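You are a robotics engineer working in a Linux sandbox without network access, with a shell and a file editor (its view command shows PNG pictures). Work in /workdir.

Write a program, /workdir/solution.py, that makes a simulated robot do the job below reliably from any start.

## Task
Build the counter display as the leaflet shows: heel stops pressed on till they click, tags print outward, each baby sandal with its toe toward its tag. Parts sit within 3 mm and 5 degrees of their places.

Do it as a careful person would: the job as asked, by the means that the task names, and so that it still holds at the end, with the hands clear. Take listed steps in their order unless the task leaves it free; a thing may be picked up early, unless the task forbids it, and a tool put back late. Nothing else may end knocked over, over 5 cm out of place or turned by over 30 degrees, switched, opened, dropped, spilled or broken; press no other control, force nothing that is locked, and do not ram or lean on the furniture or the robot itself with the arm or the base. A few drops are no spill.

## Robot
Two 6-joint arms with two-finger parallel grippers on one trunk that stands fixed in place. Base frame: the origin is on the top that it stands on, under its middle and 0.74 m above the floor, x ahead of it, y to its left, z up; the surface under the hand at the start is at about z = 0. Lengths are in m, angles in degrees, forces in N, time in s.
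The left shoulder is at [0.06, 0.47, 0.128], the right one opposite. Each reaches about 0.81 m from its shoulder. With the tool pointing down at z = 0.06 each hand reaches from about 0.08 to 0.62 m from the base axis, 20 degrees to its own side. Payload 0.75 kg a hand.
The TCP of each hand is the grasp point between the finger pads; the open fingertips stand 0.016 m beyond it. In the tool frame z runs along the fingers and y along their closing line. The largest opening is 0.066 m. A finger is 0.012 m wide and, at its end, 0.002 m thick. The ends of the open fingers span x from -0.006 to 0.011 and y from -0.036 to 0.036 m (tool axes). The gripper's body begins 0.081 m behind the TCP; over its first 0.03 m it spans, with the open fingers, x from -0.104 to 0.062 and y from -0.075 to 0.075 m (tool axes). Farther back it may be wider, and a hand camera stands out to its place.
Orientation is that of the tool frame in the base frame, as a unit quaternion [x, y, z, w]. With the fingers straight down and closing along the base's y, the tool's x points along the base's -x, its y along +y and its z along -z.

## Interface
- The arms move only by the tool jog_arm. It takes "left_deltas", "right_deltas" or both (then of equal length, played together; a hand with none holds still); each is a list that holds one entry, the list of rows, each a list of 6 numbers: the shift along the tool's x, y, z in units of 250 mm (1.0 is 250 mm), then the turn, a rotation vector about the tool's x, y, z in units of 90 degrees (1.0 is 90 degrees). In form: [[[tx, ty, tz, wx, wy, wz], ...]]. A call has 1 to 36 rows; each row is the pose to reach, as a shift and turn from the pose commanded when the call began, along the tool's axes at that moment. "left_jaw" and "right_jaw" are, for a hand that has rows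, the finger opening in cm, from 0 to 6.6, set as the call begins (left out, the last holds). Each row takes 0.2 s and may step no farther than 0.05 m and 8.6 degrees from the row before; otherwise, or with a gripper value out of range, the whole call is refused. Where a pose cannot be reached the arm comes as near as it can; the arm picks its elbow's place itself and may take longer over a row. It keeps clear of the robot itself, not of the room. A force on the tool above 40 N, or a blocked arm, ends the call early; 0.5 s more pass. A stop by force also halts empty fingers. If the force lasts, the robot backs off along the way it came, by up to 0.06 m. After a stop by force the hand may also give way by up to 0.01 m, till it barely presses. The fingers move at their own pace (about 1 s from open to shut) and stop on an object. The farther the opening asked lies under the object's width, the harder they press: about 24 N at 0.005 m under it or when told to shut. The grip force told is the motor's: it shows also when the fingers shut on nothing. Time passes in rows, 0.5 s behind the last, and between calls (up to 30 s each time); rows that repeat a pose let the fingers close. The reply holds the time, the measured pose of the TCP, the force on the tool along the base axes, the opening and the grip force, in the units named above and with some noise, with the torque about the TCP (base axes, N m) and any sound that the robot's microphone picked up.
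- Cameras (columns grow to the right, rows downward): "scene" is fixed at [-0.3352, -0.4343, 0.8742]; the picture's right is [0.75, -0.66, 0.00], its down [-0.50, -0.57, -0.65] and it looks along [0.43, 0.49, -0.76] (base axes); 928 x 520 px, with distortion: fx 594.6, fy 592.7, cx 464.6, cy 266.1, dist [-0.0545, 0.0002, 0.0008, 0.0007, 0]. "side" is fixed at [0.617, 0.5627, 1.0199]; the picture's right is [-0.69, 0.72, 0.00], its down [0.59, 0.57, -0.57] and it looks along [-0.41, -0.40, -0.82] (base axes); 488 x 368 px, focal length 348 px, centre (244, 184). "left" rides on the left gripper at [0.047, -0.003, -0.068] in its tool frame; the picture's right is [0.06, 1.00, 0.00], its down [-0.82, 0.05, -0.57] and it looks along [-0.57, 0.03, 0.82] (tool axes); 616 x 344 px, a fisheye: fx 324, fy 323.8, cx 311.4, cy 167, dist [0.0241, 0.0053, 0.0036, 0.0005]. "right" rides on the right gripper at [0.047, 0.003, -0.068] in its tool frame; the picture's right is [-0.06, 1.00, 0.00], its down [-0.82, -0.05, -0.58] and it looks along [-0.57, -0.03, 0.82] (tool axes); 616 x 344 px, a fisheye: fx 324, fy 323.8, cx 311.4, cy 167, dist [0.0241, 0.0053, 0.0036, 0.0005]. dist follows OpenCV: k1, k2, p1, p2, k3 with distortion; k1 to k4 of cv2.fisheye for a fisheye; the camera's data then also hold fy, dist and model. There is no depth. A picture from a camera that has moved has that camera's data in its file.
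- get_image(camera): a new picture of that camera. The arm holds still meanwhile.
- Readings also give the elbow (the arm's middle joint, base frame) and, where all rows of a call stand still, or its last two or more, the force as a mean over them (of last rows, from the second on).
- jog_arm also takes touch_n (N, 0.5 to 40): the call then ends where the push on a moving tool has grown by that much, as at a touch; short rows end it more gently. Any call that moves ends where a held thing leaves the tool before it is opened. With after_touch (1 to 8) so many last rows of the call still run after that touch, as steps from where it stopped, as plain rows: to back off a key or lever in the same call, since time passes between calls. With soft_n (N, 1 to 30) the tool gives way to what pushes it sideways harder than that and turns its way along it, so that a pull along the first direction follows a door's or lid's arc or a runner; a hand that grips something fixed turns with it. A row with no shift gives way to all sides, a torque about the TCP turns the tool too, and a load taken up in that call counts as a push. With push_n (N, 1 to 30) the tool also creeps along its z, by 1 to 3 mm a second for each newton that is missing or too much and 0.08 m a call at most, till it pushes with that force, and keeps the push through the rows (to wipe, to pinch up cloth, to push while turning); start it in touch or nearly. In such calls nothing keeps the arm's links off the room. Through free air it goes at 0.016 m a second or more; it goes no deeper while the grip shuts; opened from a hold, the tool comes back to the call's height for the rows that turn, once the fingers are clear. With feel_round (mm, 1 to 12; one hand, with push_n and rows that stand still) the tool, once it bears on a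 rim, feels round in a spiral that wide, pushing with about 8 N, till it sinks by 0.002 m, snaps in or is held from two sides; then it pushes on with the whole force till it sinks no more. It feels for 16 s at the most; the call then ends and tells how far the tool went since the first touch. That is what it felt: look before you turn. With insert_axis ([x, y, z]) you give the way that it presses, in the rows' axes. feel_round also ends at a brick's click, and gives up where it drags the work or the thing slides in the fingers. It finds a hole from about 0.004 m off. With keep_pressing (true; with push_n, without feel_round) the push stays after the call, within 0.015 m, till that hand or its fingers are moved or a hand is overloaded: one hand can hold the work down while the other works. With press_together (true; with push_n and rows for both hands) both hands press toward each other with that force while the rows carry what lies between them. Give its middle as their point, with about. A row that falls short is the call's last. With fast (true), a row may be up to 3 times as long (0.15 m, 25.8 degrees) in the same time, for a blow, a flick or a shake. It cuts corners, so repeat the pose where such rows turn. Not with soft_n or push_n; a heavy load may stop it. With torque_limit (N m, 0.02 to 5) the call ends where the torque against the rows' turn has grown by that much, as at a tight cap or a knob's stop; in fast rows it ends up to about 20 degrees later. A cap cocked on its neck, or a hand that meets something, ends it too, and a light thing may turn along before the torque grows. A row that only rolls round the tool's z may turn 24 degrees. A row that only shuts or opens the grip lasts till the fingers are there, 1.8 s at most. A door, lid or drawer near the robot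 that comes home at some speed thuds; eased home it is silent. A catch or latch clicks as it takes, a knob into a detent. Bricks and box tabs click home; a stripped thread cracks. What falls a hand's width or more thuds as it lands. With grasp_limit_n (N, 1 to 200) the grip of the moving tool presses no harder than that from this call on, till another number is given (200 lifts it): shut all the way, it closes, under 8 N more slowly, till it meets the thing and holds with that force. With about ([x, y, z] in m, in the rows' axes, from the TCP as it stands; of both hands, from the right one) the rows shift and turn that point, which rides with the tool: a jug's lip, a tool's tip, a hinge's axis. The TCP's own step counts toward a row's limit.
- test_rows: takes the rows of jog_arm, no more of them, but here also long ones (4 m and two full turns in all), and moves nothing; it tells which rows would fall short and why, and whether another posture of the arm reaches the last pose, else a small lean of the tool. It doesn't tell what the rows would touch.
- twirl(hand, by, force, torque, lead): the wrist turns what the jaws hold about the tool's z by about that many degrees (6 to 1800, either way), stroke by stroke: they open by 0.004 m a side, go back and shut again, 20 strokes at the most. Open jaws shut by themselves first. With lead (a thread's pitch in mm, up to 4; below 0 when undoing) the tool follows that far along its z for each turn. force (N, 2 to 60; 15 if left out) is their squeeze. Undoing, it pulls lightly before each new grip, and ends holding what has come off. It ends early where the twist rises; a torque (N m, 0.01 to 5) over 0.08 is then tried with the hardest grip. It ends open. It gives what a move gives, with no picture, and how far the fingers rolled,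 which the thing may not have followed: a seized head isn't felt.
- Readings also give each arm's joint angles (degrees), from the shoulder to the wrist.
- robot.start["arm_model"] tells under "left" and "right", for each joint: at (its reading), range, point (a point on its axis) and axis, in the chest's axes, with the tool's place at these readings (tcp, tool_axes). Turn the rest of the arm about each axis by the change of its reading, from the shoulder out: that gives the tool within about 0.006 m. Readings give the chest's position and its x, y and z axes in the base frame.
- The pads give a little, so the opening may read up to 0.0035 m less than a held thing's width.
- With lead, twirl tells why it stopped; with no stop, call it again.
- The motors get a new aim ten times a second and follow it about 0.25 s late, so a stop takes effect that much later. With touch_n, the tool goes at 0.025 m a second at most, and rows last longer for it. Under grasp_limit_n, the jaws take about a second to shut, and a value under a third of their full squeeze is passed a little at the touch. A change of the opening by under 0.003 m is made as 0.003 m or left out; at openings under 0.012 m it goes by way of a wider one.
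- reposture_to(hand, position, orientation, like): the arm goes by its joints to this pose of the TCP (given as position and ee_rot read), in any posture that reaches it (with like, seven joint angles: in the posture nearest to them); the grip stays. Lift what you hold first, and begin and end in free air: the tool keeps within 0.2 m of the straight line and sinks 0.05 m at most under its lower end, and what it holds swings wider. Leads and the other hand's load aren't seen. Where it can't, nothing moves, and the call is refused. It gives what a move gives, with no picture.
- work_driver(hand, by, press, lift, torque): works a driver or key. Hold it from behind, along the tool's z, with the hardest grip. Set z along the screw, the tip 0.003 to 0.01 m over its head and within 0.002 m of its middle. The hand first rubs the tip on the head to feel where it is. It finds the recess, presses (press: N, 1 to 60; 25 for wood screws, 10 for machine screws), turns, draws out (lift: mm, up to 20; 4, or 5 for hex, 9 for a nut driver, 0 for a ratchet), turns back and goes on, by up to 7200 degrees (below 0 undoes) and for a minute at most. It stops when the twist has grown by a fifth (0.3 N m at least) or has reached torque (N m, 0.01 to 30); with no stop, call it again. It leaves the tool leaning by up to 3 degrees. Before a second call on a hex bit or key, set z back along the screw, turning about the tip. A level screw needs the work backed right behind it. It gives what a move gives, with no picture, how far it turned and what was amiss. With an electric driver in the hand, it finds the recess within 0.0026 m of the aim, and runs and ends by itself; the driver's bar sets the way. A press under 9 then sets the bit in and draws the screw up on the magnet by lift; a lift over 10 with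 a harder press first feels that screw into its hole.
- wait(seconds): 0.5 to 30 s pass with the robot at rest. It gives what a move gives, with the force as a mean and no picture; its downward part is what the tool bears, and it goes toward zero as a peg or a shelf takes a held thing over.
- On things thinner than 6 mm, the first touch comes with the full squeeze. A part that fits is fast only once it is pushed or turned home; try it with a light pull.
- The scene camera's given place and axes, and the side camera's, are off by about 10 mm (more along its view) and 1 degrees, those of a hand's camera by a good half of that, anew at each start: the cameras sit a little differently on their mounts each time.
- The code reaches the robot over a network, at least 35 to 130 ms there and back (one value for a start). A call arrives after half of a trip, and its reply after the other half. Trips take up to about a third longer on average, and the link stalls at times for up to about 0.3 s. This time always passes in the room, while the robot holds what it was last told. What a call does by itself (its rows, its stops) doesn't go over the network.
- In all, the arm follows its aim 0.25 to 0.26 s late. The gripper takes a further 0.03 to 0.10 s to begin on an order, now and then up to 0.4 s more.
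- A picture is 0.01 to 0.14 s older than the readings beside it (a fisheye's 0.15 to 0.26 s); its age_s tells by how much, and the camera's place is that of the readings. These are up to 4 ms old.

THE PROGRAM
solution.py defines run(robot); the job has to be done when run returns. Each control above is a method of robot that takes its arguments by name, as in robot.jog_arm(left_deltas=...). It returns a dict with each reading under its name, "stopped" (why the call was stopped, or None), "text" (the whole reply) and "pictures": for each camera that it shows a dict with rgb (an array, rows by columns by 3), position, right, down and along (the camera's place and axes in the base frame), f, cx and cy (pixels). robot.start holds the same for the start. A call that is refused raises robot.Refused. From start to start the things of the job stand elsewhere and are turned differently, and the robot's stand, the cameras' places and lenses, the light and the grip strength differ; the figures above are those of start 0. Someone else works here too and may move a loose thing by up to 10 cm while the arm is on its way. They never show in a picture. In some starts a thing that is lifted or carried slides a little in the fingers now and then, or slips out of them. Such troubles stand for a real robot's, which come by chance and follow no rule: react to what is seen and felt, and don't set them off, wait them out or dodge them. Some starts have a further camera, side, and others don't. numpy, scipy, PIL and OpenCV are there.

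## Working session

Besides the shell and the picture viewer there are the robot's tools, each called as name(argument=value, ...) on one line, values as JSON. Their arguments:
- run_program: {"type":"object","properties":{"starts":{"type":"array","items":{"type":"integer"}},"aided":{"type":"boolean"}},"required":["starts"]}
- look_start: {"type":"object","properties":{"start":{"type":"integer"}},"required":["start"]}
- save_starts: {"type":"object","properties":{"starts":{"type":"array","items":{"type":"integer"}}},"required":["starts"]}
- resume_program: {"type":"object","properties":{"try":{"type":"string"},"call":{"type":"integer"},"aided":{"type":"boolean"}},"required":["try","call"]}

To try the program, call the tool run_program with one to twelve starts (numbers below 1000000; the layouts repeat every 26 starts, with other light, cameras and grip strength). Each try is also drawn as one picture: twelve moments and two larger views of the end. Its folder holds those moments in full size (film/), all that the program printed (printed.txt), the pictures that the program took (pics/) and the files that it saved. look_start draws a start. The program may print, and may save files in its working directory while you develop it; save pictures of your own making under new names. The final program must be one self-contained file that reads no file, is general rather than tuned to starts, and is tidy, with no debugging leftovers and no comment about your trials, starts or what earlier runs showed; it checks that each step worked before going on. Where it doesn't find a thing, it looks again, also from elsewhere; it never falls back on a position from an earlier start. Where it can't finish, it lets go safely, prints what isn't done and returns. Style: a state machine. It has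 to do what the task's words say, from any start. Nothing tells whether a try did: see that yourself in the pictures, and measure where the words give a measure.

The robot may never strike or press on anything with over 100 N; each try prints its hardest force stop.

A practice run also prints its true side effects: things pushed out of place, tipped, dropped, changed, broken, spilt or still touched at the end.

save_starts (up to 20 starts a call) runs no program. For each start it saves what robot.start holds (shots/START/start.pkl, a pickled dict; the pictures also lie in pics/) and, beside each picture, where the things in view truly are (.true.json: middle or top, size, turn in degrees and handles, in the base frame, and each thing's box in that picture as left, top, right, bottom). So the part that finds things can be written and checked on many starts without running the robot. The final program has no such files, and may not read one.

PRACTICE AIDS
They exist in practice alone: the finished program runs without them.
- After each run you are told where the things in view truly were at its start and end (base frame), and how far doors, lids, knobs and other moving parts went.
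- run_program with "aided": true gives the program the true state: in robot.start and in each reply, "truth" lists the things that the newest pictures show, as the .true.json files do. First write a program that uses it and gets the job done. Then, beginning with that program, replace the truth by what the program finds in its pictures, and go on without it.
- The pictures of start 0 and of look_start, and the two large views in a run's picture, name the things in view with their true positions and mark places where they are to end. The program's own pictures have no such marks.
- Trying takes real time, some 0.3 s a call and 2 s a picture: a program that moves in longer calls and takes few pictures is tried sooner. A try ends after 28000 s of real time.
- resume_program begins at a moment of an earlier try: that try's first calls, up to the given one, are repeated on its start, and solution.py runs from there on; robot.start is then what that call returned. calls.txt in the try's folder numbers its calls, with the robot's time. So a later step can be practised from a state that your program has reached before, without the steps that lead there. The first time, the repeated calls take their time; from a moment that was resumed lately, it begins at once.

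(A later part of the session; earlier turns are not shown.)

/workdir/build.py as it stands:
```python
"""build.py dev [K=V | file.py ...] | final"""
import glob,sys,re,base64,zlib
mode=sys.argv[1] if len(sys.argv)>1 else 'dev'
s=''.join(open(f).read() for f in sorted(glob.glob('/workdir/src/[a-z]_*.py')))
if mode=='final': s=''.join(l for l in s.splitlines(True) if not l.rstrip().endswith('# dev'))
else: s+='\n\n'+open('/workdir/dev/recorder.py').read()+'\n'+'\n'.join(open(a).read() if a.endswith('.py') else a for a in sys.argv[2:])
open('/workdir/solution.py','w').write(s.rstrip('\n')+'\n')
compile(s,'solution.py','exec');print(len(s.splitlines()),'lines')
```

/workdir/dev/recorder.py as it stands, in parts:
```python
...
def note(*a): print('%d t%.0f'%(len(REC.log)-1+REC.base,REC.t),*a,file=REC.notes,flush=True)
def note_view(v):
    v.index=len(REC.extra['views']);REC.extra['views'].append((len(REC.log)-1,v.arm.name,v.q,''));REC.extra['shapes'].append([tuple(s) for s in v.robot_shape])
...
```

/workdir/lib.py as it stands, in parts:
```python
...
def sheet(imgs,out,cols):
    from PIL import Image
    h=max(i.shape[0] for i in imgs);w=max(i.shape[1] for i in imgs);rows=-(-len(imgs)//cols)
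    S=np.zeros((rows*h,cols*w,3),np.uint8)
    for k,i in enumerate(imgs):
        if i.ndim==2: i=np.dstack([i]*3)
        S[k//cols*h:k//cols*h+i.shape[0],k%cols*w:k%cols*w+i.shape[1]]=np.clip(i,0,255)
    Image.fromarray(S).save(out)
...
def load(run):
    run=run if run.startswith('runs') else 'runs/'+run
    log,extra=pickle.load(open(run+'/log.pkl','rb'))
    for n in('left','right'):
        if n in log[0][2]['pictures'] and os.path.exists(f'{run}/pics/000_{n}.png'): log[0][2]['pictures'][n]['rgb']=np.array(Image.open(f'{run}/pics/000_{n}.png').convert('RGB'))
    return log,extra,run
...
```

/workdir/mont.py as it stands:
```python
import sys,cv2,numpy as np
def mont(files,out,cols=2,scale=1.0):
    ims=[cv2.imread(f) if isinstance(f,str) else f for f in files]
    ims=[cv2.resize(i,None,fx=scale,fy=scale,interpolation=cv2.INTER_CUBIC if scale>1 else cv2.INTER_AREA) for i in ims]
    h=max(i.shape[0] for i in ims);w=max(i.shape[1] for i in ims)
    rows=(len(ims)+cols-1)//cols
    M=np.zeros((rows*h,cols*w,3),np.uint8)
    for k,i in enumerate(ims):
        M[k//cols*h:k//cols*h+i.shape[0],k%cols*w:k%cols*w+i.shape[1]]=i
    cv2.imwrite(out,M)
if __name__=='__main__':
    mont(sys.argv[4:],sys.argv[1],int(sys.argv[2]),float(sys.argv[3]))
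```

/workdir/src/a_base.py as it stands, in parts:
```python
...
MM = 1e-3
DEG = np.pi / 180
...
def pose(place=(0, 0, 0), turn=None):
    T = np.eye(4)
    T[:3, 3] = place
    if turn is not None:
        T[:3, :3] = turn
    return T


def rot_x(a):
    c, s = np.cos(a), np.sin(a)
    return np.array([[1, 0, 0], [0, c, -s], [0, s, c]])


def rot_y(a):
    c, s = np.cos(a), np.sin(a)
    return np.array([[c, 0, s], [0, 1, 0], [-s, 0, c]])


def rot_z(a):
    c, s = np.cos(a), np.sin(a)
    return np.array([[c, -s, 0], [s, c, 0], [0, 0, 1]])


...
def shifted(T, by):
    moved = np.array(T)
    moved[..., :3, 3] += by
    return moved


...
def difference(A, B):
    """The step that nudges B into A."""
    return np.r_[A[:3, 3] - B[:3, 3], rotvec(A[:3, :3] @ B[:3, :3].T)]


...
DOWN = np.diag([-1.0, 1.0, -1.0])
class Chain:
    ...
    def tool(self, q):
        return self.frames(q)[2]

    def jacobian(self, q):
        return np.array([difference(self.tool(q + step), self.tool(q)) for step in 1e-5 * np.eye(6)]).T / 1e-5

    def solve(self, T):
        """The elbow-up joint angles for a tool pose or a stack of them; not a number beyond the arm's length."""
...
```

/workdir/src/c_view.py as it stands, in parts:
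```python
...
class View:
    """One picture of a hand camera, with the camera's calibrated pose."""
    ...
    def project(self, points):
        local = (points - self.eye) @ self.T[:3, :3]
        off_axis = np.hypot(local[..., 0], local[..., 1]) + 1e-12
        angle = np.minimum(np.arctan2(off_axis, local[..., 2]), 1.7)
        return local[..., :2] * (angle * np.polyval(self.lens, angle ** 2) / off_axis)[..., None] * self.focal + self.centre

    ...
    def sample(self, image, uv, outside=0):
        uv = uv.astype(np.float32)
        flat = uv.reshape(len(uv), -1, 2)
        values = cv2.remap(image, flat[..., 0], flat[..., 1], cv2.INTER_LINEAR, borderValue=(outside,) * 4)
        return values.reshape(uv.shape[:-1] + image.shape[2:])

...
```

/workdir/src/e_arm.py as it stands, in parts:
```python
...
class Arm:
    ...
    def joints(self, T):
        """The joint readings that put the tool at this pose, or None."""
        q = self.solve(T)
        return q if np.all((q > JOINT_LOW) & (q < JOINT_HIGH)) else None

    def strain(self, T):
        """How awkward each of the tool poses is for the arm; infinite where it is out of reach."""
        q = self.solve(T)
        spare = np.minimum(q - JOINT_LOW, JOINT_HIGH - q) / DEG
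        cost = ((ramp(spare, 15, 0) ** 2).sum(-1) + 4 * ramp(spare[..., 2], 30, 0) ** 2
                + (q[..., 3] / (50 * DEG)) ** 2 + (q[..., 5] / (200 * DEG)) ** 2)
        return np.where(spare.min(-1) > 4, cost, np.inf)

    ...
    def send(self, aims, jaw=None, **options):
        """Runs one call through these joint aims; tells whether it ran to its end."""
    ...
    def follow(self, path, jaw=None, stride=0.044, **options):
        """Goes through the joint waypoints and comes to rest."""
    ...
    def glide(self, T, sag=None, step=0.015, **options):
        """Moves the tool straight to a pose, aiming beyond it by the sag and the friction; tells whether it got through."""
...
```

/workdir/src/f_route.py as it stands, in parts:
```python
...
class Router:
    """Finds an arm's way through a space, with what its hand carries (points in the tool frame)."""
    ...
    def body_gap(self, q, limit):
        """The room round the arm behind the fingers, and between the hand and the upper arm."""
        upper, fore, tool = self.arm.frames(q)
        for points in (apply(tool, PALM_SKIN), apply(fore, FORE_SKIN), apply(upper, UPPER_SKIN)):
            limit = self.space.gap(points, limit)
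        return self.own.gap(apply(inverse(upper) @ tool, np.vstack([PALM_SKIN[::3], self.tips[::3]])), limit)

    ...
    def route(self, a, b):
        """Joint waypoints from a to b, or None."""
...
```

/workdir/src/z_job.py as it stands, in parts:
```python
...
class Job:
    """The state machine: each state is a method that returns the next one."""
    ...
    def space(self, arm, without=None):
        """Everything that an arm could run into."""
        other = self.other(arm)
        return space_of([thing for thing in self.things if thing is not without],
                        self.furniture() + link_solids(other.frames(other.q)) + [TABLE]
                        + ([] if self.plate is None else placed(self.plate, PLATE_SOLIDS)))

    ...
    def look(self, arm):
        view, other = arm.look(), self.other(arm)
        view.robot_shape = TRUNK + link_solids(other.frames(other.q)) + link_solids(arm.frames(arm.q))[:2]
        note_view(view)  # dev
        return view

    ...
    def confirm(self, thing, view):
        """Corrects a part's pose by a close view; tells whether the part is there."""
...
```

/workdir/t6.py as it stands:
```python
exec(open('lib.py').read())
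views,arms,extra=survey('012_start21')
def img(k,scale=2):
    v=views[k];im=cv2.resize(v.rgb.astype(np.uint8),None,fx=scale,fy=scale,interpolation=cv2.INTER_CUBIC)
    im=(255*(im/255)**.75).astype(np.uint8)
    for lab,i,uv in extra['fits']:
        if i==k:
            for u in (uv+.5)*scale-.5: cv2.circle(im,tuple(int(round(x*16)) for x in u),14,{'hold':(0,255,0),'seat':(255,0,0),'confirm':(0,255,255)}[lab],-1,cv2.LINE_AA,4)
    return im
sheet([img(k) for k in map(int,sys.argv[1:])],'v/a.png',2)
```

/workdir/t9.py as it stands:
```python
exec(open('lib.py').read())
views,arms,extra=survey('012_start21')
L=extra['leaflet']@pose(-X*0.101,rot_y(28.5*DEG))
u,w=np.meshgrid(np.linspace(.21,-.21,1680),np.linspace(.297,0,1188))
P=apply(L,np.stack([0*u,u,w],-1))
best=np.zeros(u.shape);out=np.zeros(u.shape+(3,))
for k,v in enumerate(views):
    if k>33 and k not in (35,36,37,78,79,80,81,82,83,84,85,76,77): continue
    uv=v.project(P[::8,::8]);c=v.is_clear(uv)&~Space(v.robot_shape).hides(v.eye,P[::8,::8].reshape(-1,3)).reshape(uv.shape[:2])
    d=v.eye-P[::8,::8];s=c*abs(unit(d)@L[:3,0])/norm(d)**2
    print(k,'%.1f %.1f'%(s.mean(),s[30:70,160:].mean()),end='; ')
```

```bash
cd /workdir && cat >> t9.py <<'E'
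ims=[]
for k in (19,21,2,35):
    v=views[k];ims.append(cv2.resize(v.sample(v.rgb,v.project(P)),None,fx=.6,fy=.6))
sheet(ims,'v/a.png',2)
E
python3 t9.py >/dev/null; python3 -c "
import numpy as np;p=np.load('/workdir/v/panel.npy',allow_pickle=True);print(p.shape)"; ls /workdir/v/o1 /workdir/v/o2 | head -20
```

```text
(1080, 920, 3)
/workdir/v/o1
/workdir/v/o2
```

View /workdir/v/a.png

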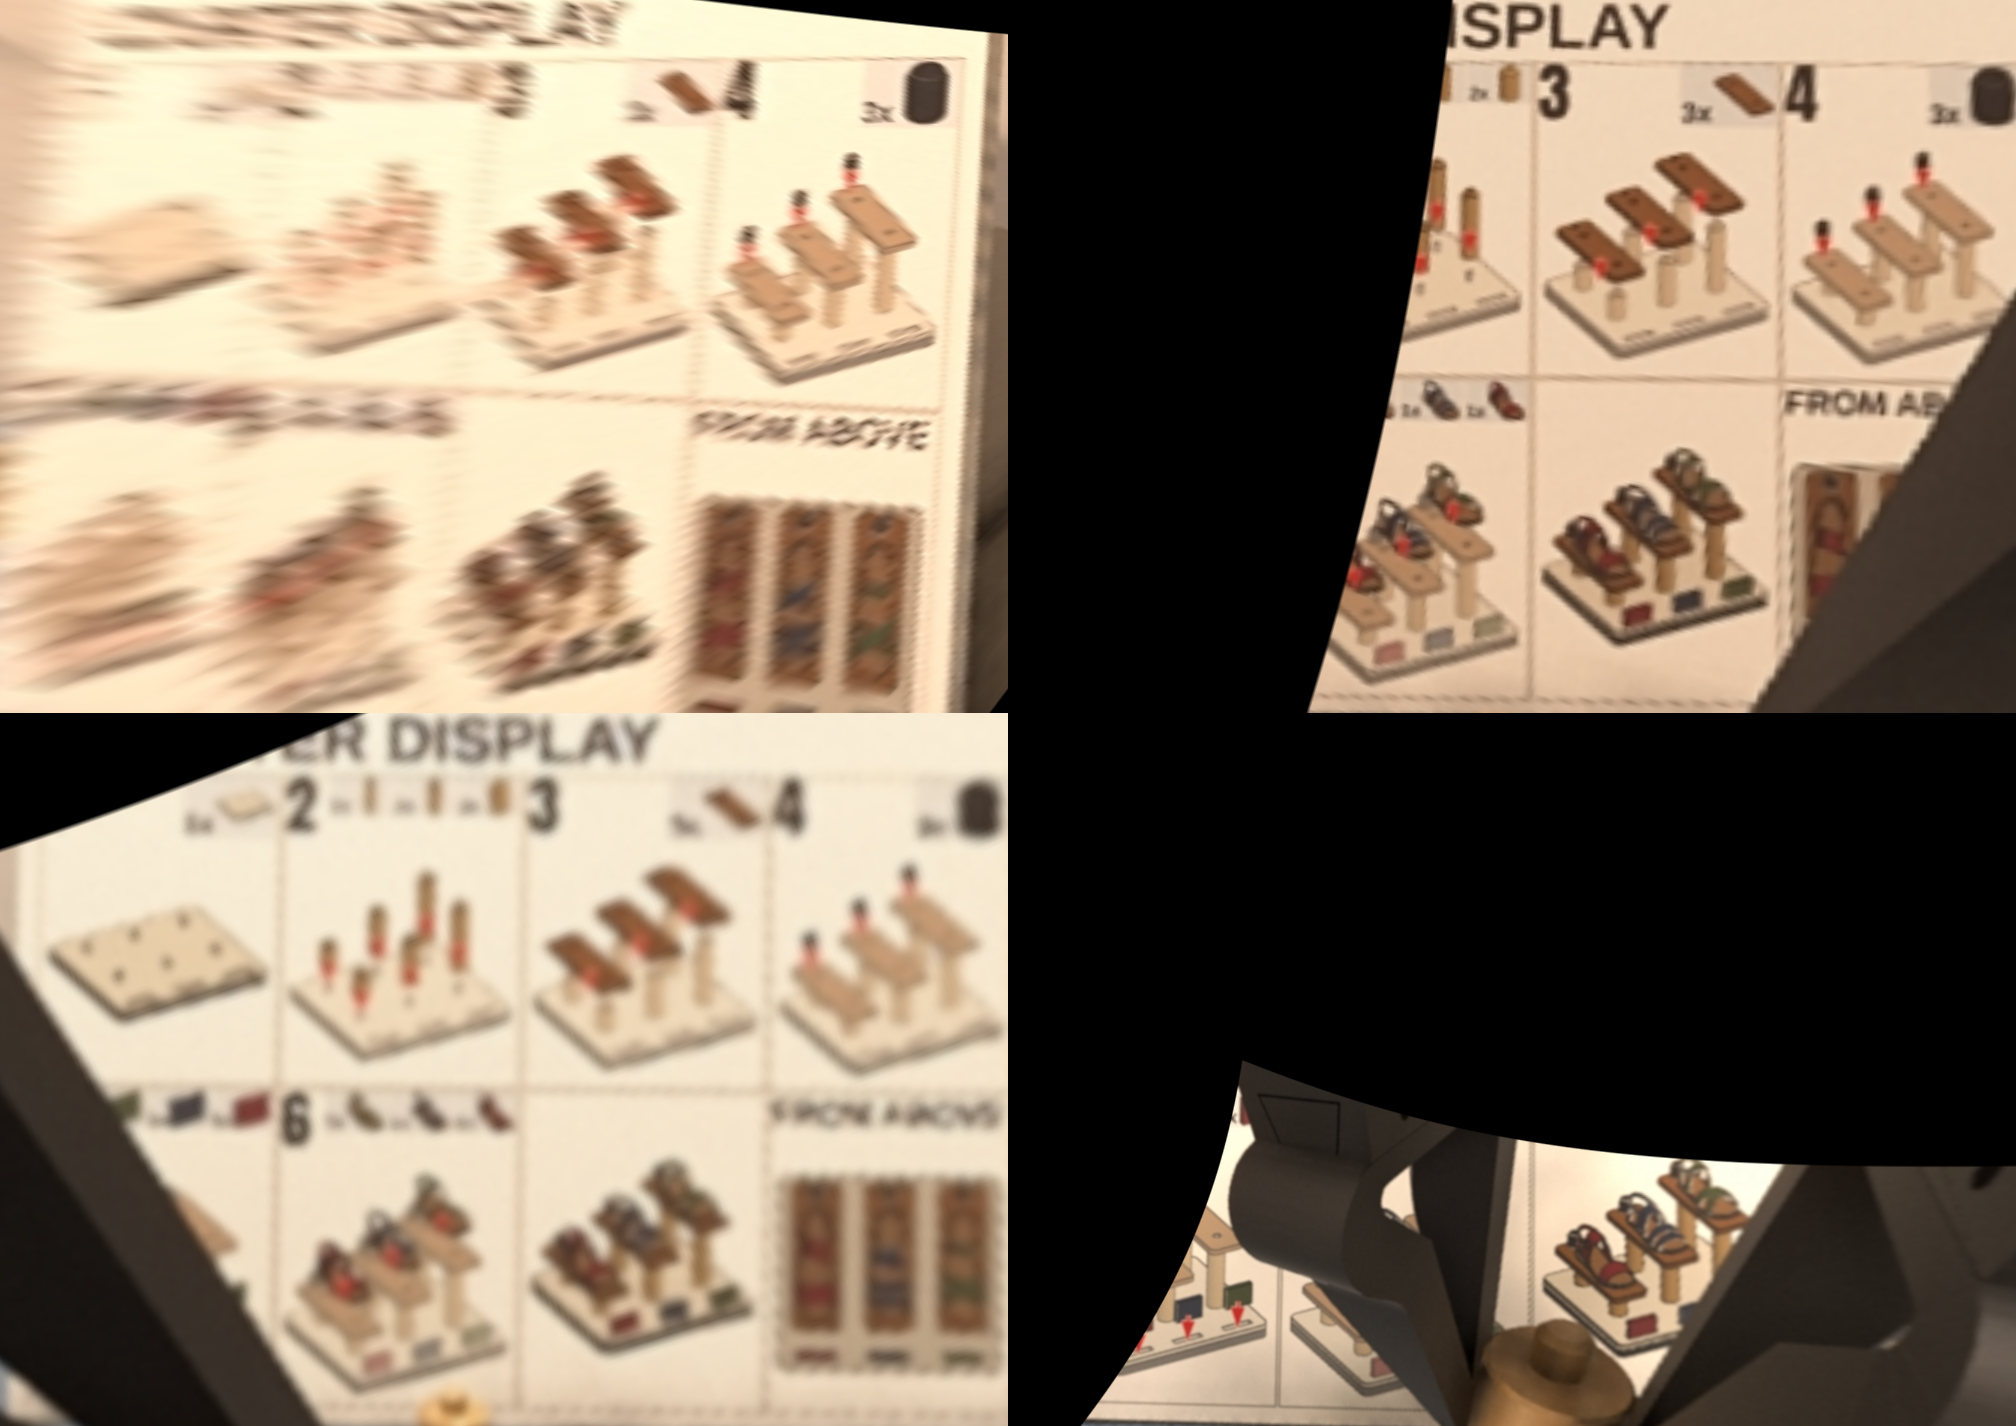

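```bash
cd /workdir && cat > dev/x2.py <<'E'
GIVE=np.array([.15,.14,.18,.55,.55,.55])*DEG
def choose(self):
    seat=self.steps[2][1];thing=seat.thing;arm=self.arms[1];S=seat.base.thing.T
    lean=np.arcsin(.021/.068);best=None
    for flip in (0,np.pi):
        for tilt in np.arange(-40,41,5)*DEG:
            R=rot_y(-lean)@rot_x(tilt)@rot_z(np.pi/2)@DOWN@rot_z(flip)
            tips=np.array([(x,y,.016) for x in(-.0018,.008) for y in(.033,-.033)])@R.T
            tips=tips[tips[:,0]>0];low=tips[np.argmin(tips[:,2])] if abs(tilt)>.05 else tips.mean(0)
            T=S@pose(np.array([.075,0,.030])-low,R)
            c=arm.strain(T)+(tilt/.6)**2
            if np.isfinite(c):
                g=Router(arm,self.space(arm),.066).body_gap(arm.solve(T),.03)
                if g>.01 and(best is None or c<best[0]): best=c,T,tilt,flip,g,S[:3,:3]@low
    note(best[0],best[2]/DEG,best[3],best[4]);T=best[1];low=best[5]
    def tell(s): note(s, difference(arm.tool(),T)/np.repeat([MM,DEG],3), arm.reply[arm.name + "_force"],arm.reply[arm.name + "_torque"],arm.opening, arm.reply['stopped'], (arm.aim-arm.q)/DEG)
    def peek():
        v=View(arm.robot.get_image(camera=arm.name)["pictures"][arm.name], arm, arm.q);note_view(v)
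    arm.follow(Router(arm,self.space(arm),.066).route(arm.q,arm.joints(shifted(T,Z*.03))),.066)
    self.confirm(thing,self.look(arm))
    for h in(.018,.01,.005): arm.glide(shifted(T,Z*h));tell('down')
    peek()
    sag=arm.sag();q=arm.joints(T);J=arm.chain.jacobian(q)
    arm.glide(shifted(T,Z*.002),sag);tell('touch');base=arm.aim
    for f in (4,8,12,15,18,21,24,27,30,33):
        F=-Z*f;tau=J.T@np.r_[F,np.cross(low*.64,F)]
        arm.send([base+GIVE*tau]*4);tell('f %d'%f)
        if f in(12,24): peek()
        if 'heard' in arm.reply['text'] or arm.reply['stopped']: break
    peek()
    arm.send([base]*3);tell('relax')
    arm.glide(shifted(T,Z*.03),sag);tell('up')
    v=self.look(arm);self.confirm(thing,v);self.confirm(seat.base.thing,v)
    raise KeyboardInterrupt
Job.choose=choose
E
python3 build.py dev "RESUME=('012_start21',333)" dev/x2.py
```

```text
1949 lines
```

resume_program(try="012_start21", call=333)

```text
start 21: the program ran to its end; ended at 589 s after 23 calls; force stops 0; side effects: none; picture: runs/015_start21/film.png
truly, at the start (base frame, m): short post middle [0.431, 0.028, 0.024], turned 37.0 degrees; short post middle [0.298, -0.296, 0.024], turned -95.0 degrees; display shelf middle [0.271, 0.195, 0.009], turned -94.0 degrees; article tag middle [0.34, -0.239, 0.017], turned -171.0 degrees; baby sandal middle [0.495, -0.425, 0.028], turned 162.0 degrees; medium post middle [0.443, 0.346, 0.042], turned 138.0 degrees; medium post middle [0.525, 0.328, 0.042], turned 136.0 degrees; display shelf middle [0.206, 0.306, 0.009], turned -89.0 degrees; article tag middle [0.317, -0.466, 0.017], turned 151.0 degrees; baby sandal middle [0.189, -0.331, 0.024], turned -104.0 degrees; tall post middle [0.336, 0.301, 0.059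], turned -56.0 degrees; tall post middle [0.446, 0.234, 0.059], turned -124.0 degrees; display shelf middle [0.315, 0.483, 0.009], turned -126.0 degrees; article tag middle [0.425, -0.305, 0.017], turned -160.0 degrees; baby sandal middle [0.211, -0.212, 0.027], turned -66.0 degrees; heel stop middle [0.352, -0.341, 0.011], turned 135.0 degrees
truly, at the end (base frame, m): short post middle [0.326, 0.084, 0.048], turned 28.0 degrees; short post middle [0.225, 0.085, 0.048], turned -60.0 degrees; display shelf middle [0.275, -0.003, 0.112], turned -88.0 degrees; article tag middle [0.34, -0.239, 0.017], turned -171.0 degrees; baby sandal middle [0.495, -0.425, 0.028], turned 162.0 degrees; medium post middle [0.325, -0.001, 0.066], turned 93.0 degrees; medium post middle [0.225, -0.001, 0.066], turned 81.0 degrees; display shelf middle [0.274, -0.085, 0.143], turned -90.0 degrees; article tag middle [0.317, -0.466, 0.017], turned 151.0 degrees; baby sandal middle [0.189, -0.331, 0.024], turned -104.0 degrees; tall post middle [0.225, -0.085, 0.083], turned -98.0 degrees; tall post middle [0.325, -0.085, 0.083], turned -159.0 degrees; display shelf middle [0.277, 0.082, 0.077], turned -88.0 degrees; article tag middle [0.425, -0.305, 0.017], turned -160.0 degrees; baby sandal middle [0.211, -0.212, 0.027], turned -66.0 degrees; heel stop middle [0.353, 0.084, 0.084], turned 160.0 degrees
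```

```bash
cd /workdir && R=$(ls -d runs/* | tail -1); cat $R/notes.txt; python3 mont.py v/a.png 2 1.2 $(ls $R/pics/*right.png | tail -6)
```

```text
333 t0 0.098312571552302 0.0 0 0.03
335 t568   confirm v0 27/30 [-0.8 -0.2 -0.2  0.1  0.  -0. ]
336 t569 down [-0.4  1.5 21.6  0.1  0.1  0. ] [1.0, 0.5, 4.0] [-0.23, 0.04, -0.03] 0.0657 None [ 0.   0.   1.   0.6 -0.9  0.1]
337 t570 down [-0.9  0.3  7.  -0.2  0.2  0.2] [2.5, 7.2, 1.8] [-0.19, 0.19, -0.05] 0.0657 None [-0.  -0.8  0.7  0.4 -0.7  0.2]
338 t572 down [-0.2  0.5  4.6  0.1 -0.1 -0.2] [2.8, 7.0, 3.1] [-0.19, 0.16, -0.04] 0.0657 None [-0.1 -0.9  0.8  0.4 -0.6 -0.1]
340 t573 touch [ 0.3  0.9  4.5  0.3 -0.3 -0. ] [3.2, 9.6, 6.0] [-0.17, 0.24, -0.01] 0.0654 None [-0.2 -0.8  1.   0.6 -0.6 -0.3]
341 t574 f 4 [-0.5  0.4  4.2  0.5 -0.1  0.1] [-0.1, -0.3, 3.7] [0.18, 0.03, 0.04] 0.0652 None [-0.2 -0.1  0.6  0.5 -0.1 -0.2]
342 t576 f 8 [-0.4 -0.   4.2  0.4 -0.1  0.1] [-1.0, -2.0, 3.7] [0.23, 0.1, 0.03] 0.0652 None [-0.2  0.2  0.8  0.7 -0.2 -0.2]
343 t577 f 12 [-0.5 -0.3  4.   0.4  0.   0. ] [3.0, 5.3, 10.7] [-0.07, 0.2, -0.06] 0.0651 None [-0.1  0.5  1.   0.7 -0.1 -0.2]
345 t578 f 15 [-0.6 -0.6  3.9  0.4  0.1 -0.1] [2.1, 7.2, 13.6] [-0.17, 0.43, -0.11] 0.065 None [-0.1  0.7  1.2  0.8 -0.2 -0.3]
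346 t580 f 18 [-0.6 -0.8  3.8  0.4  0.2 -0.2] [1.1, 3.7, 14.4] [-0.19, 0.35, -0.08] 0.065 None [-0.1  0.9  1.3  0.9 -0.1 -0.3]
347 t581 f 21 [-0.7 -1.2  3.9  0.6  0.1 -0.2] [3.1, 7.5, 18.1] [-0.15, 0.54, -0.12] 0.0648 None [-0.1  1.4  1.2  1.   0.2 -0.4]
348 t583 f 24 [-0.6 -1.2  3.8  0.5  0.2 -0.2] [1.5, 1.3, 18.0] [0.04, 0.47, -0.03] 0.0647 None [-0.1  1.5  1.5  1.1  0.1 -0.4]
350 t584 f 27 [-0.7 -1.2  3.7  0.5  0.2 -0.3] [-0.2, 0.4, 18.7] [0.01, 0.42, -0.06] 0.0645 None [-0.   1.8  1.6  1.1  0.1 -0.4]
351 t585 f 30 [-0.6 -1.3  3.7  0.5  0.2 -0.3] [2.7, 5.5, 23.9] [-0.03, 0.62, -0.02] 0.0644 None [-0.   2.   1.8  1.3  0.2 -0.4]
352 t587 f 33 [-0.6 -1.6  3.6  0.6  0.3 -0.3] [1.9, 2.0, 25.2] [0.14, 0.57, 0.03] 0.0643 None [ 0.   2.3  1.9  1.3  0.3 -0.4]
354 t588 relax [ 0.2 -1.   4.5  0.6 -0.   0.2] [0.6, 2.4, 2.6] [-0.15, 0.18, -0.11] 0.0655 None [-0.  -0.2 -0.   0.3  0.  -0. ]
355 t589 up [ 0.9  0.  30.3  0.1 -0.2  0.1] [-3.7, -8.9, -2.4] [0.2, -0.11, 0.05] 0.0657 None [ 0.1 -0.  -0.   0.5 -0.  -0.1]
356 t589   confirm v5 26/30 [ 0.4 -1.6 -0.1  0.1  0.1 -0. ]
356 t589   confirm v5 26/57 [-1.6 -2.8  2.4  0.  -0.   1.2]
356 t589 END cpu 1
```

View /workdir/v/a.png

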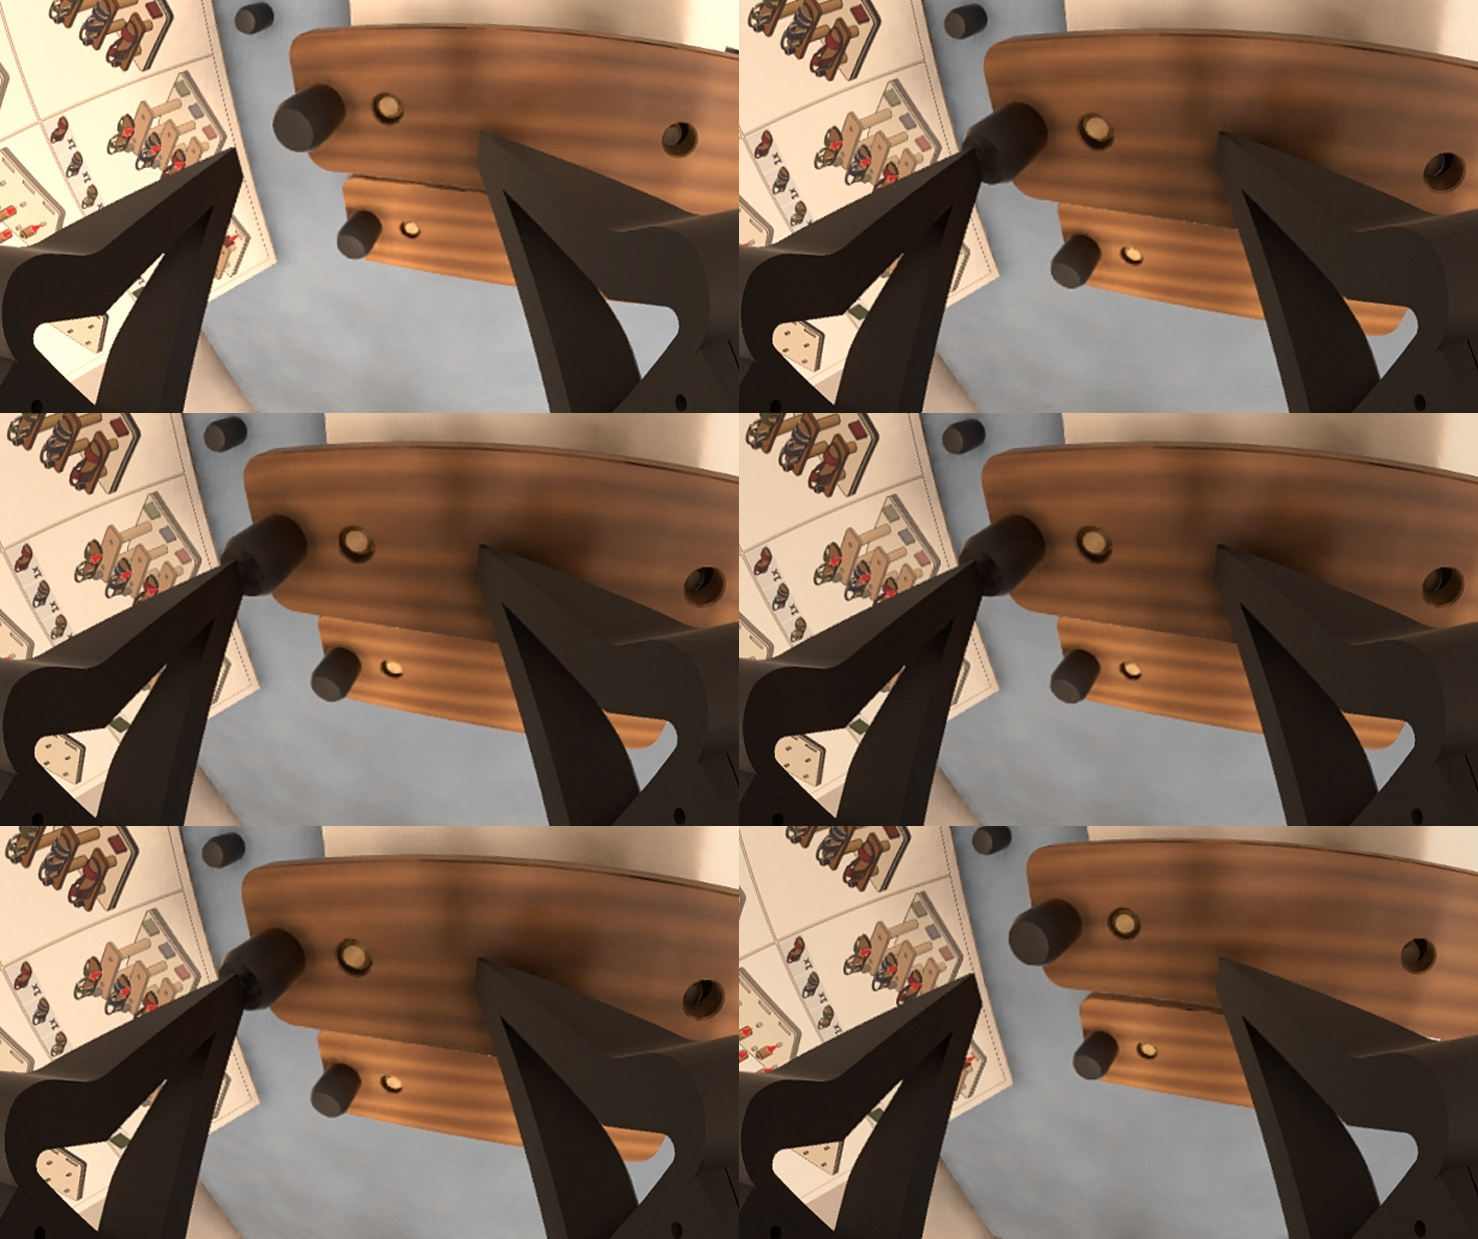

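```bash
cd /workdir
python3 t6.py 103 104 105 109
```

```text
(no output)
```

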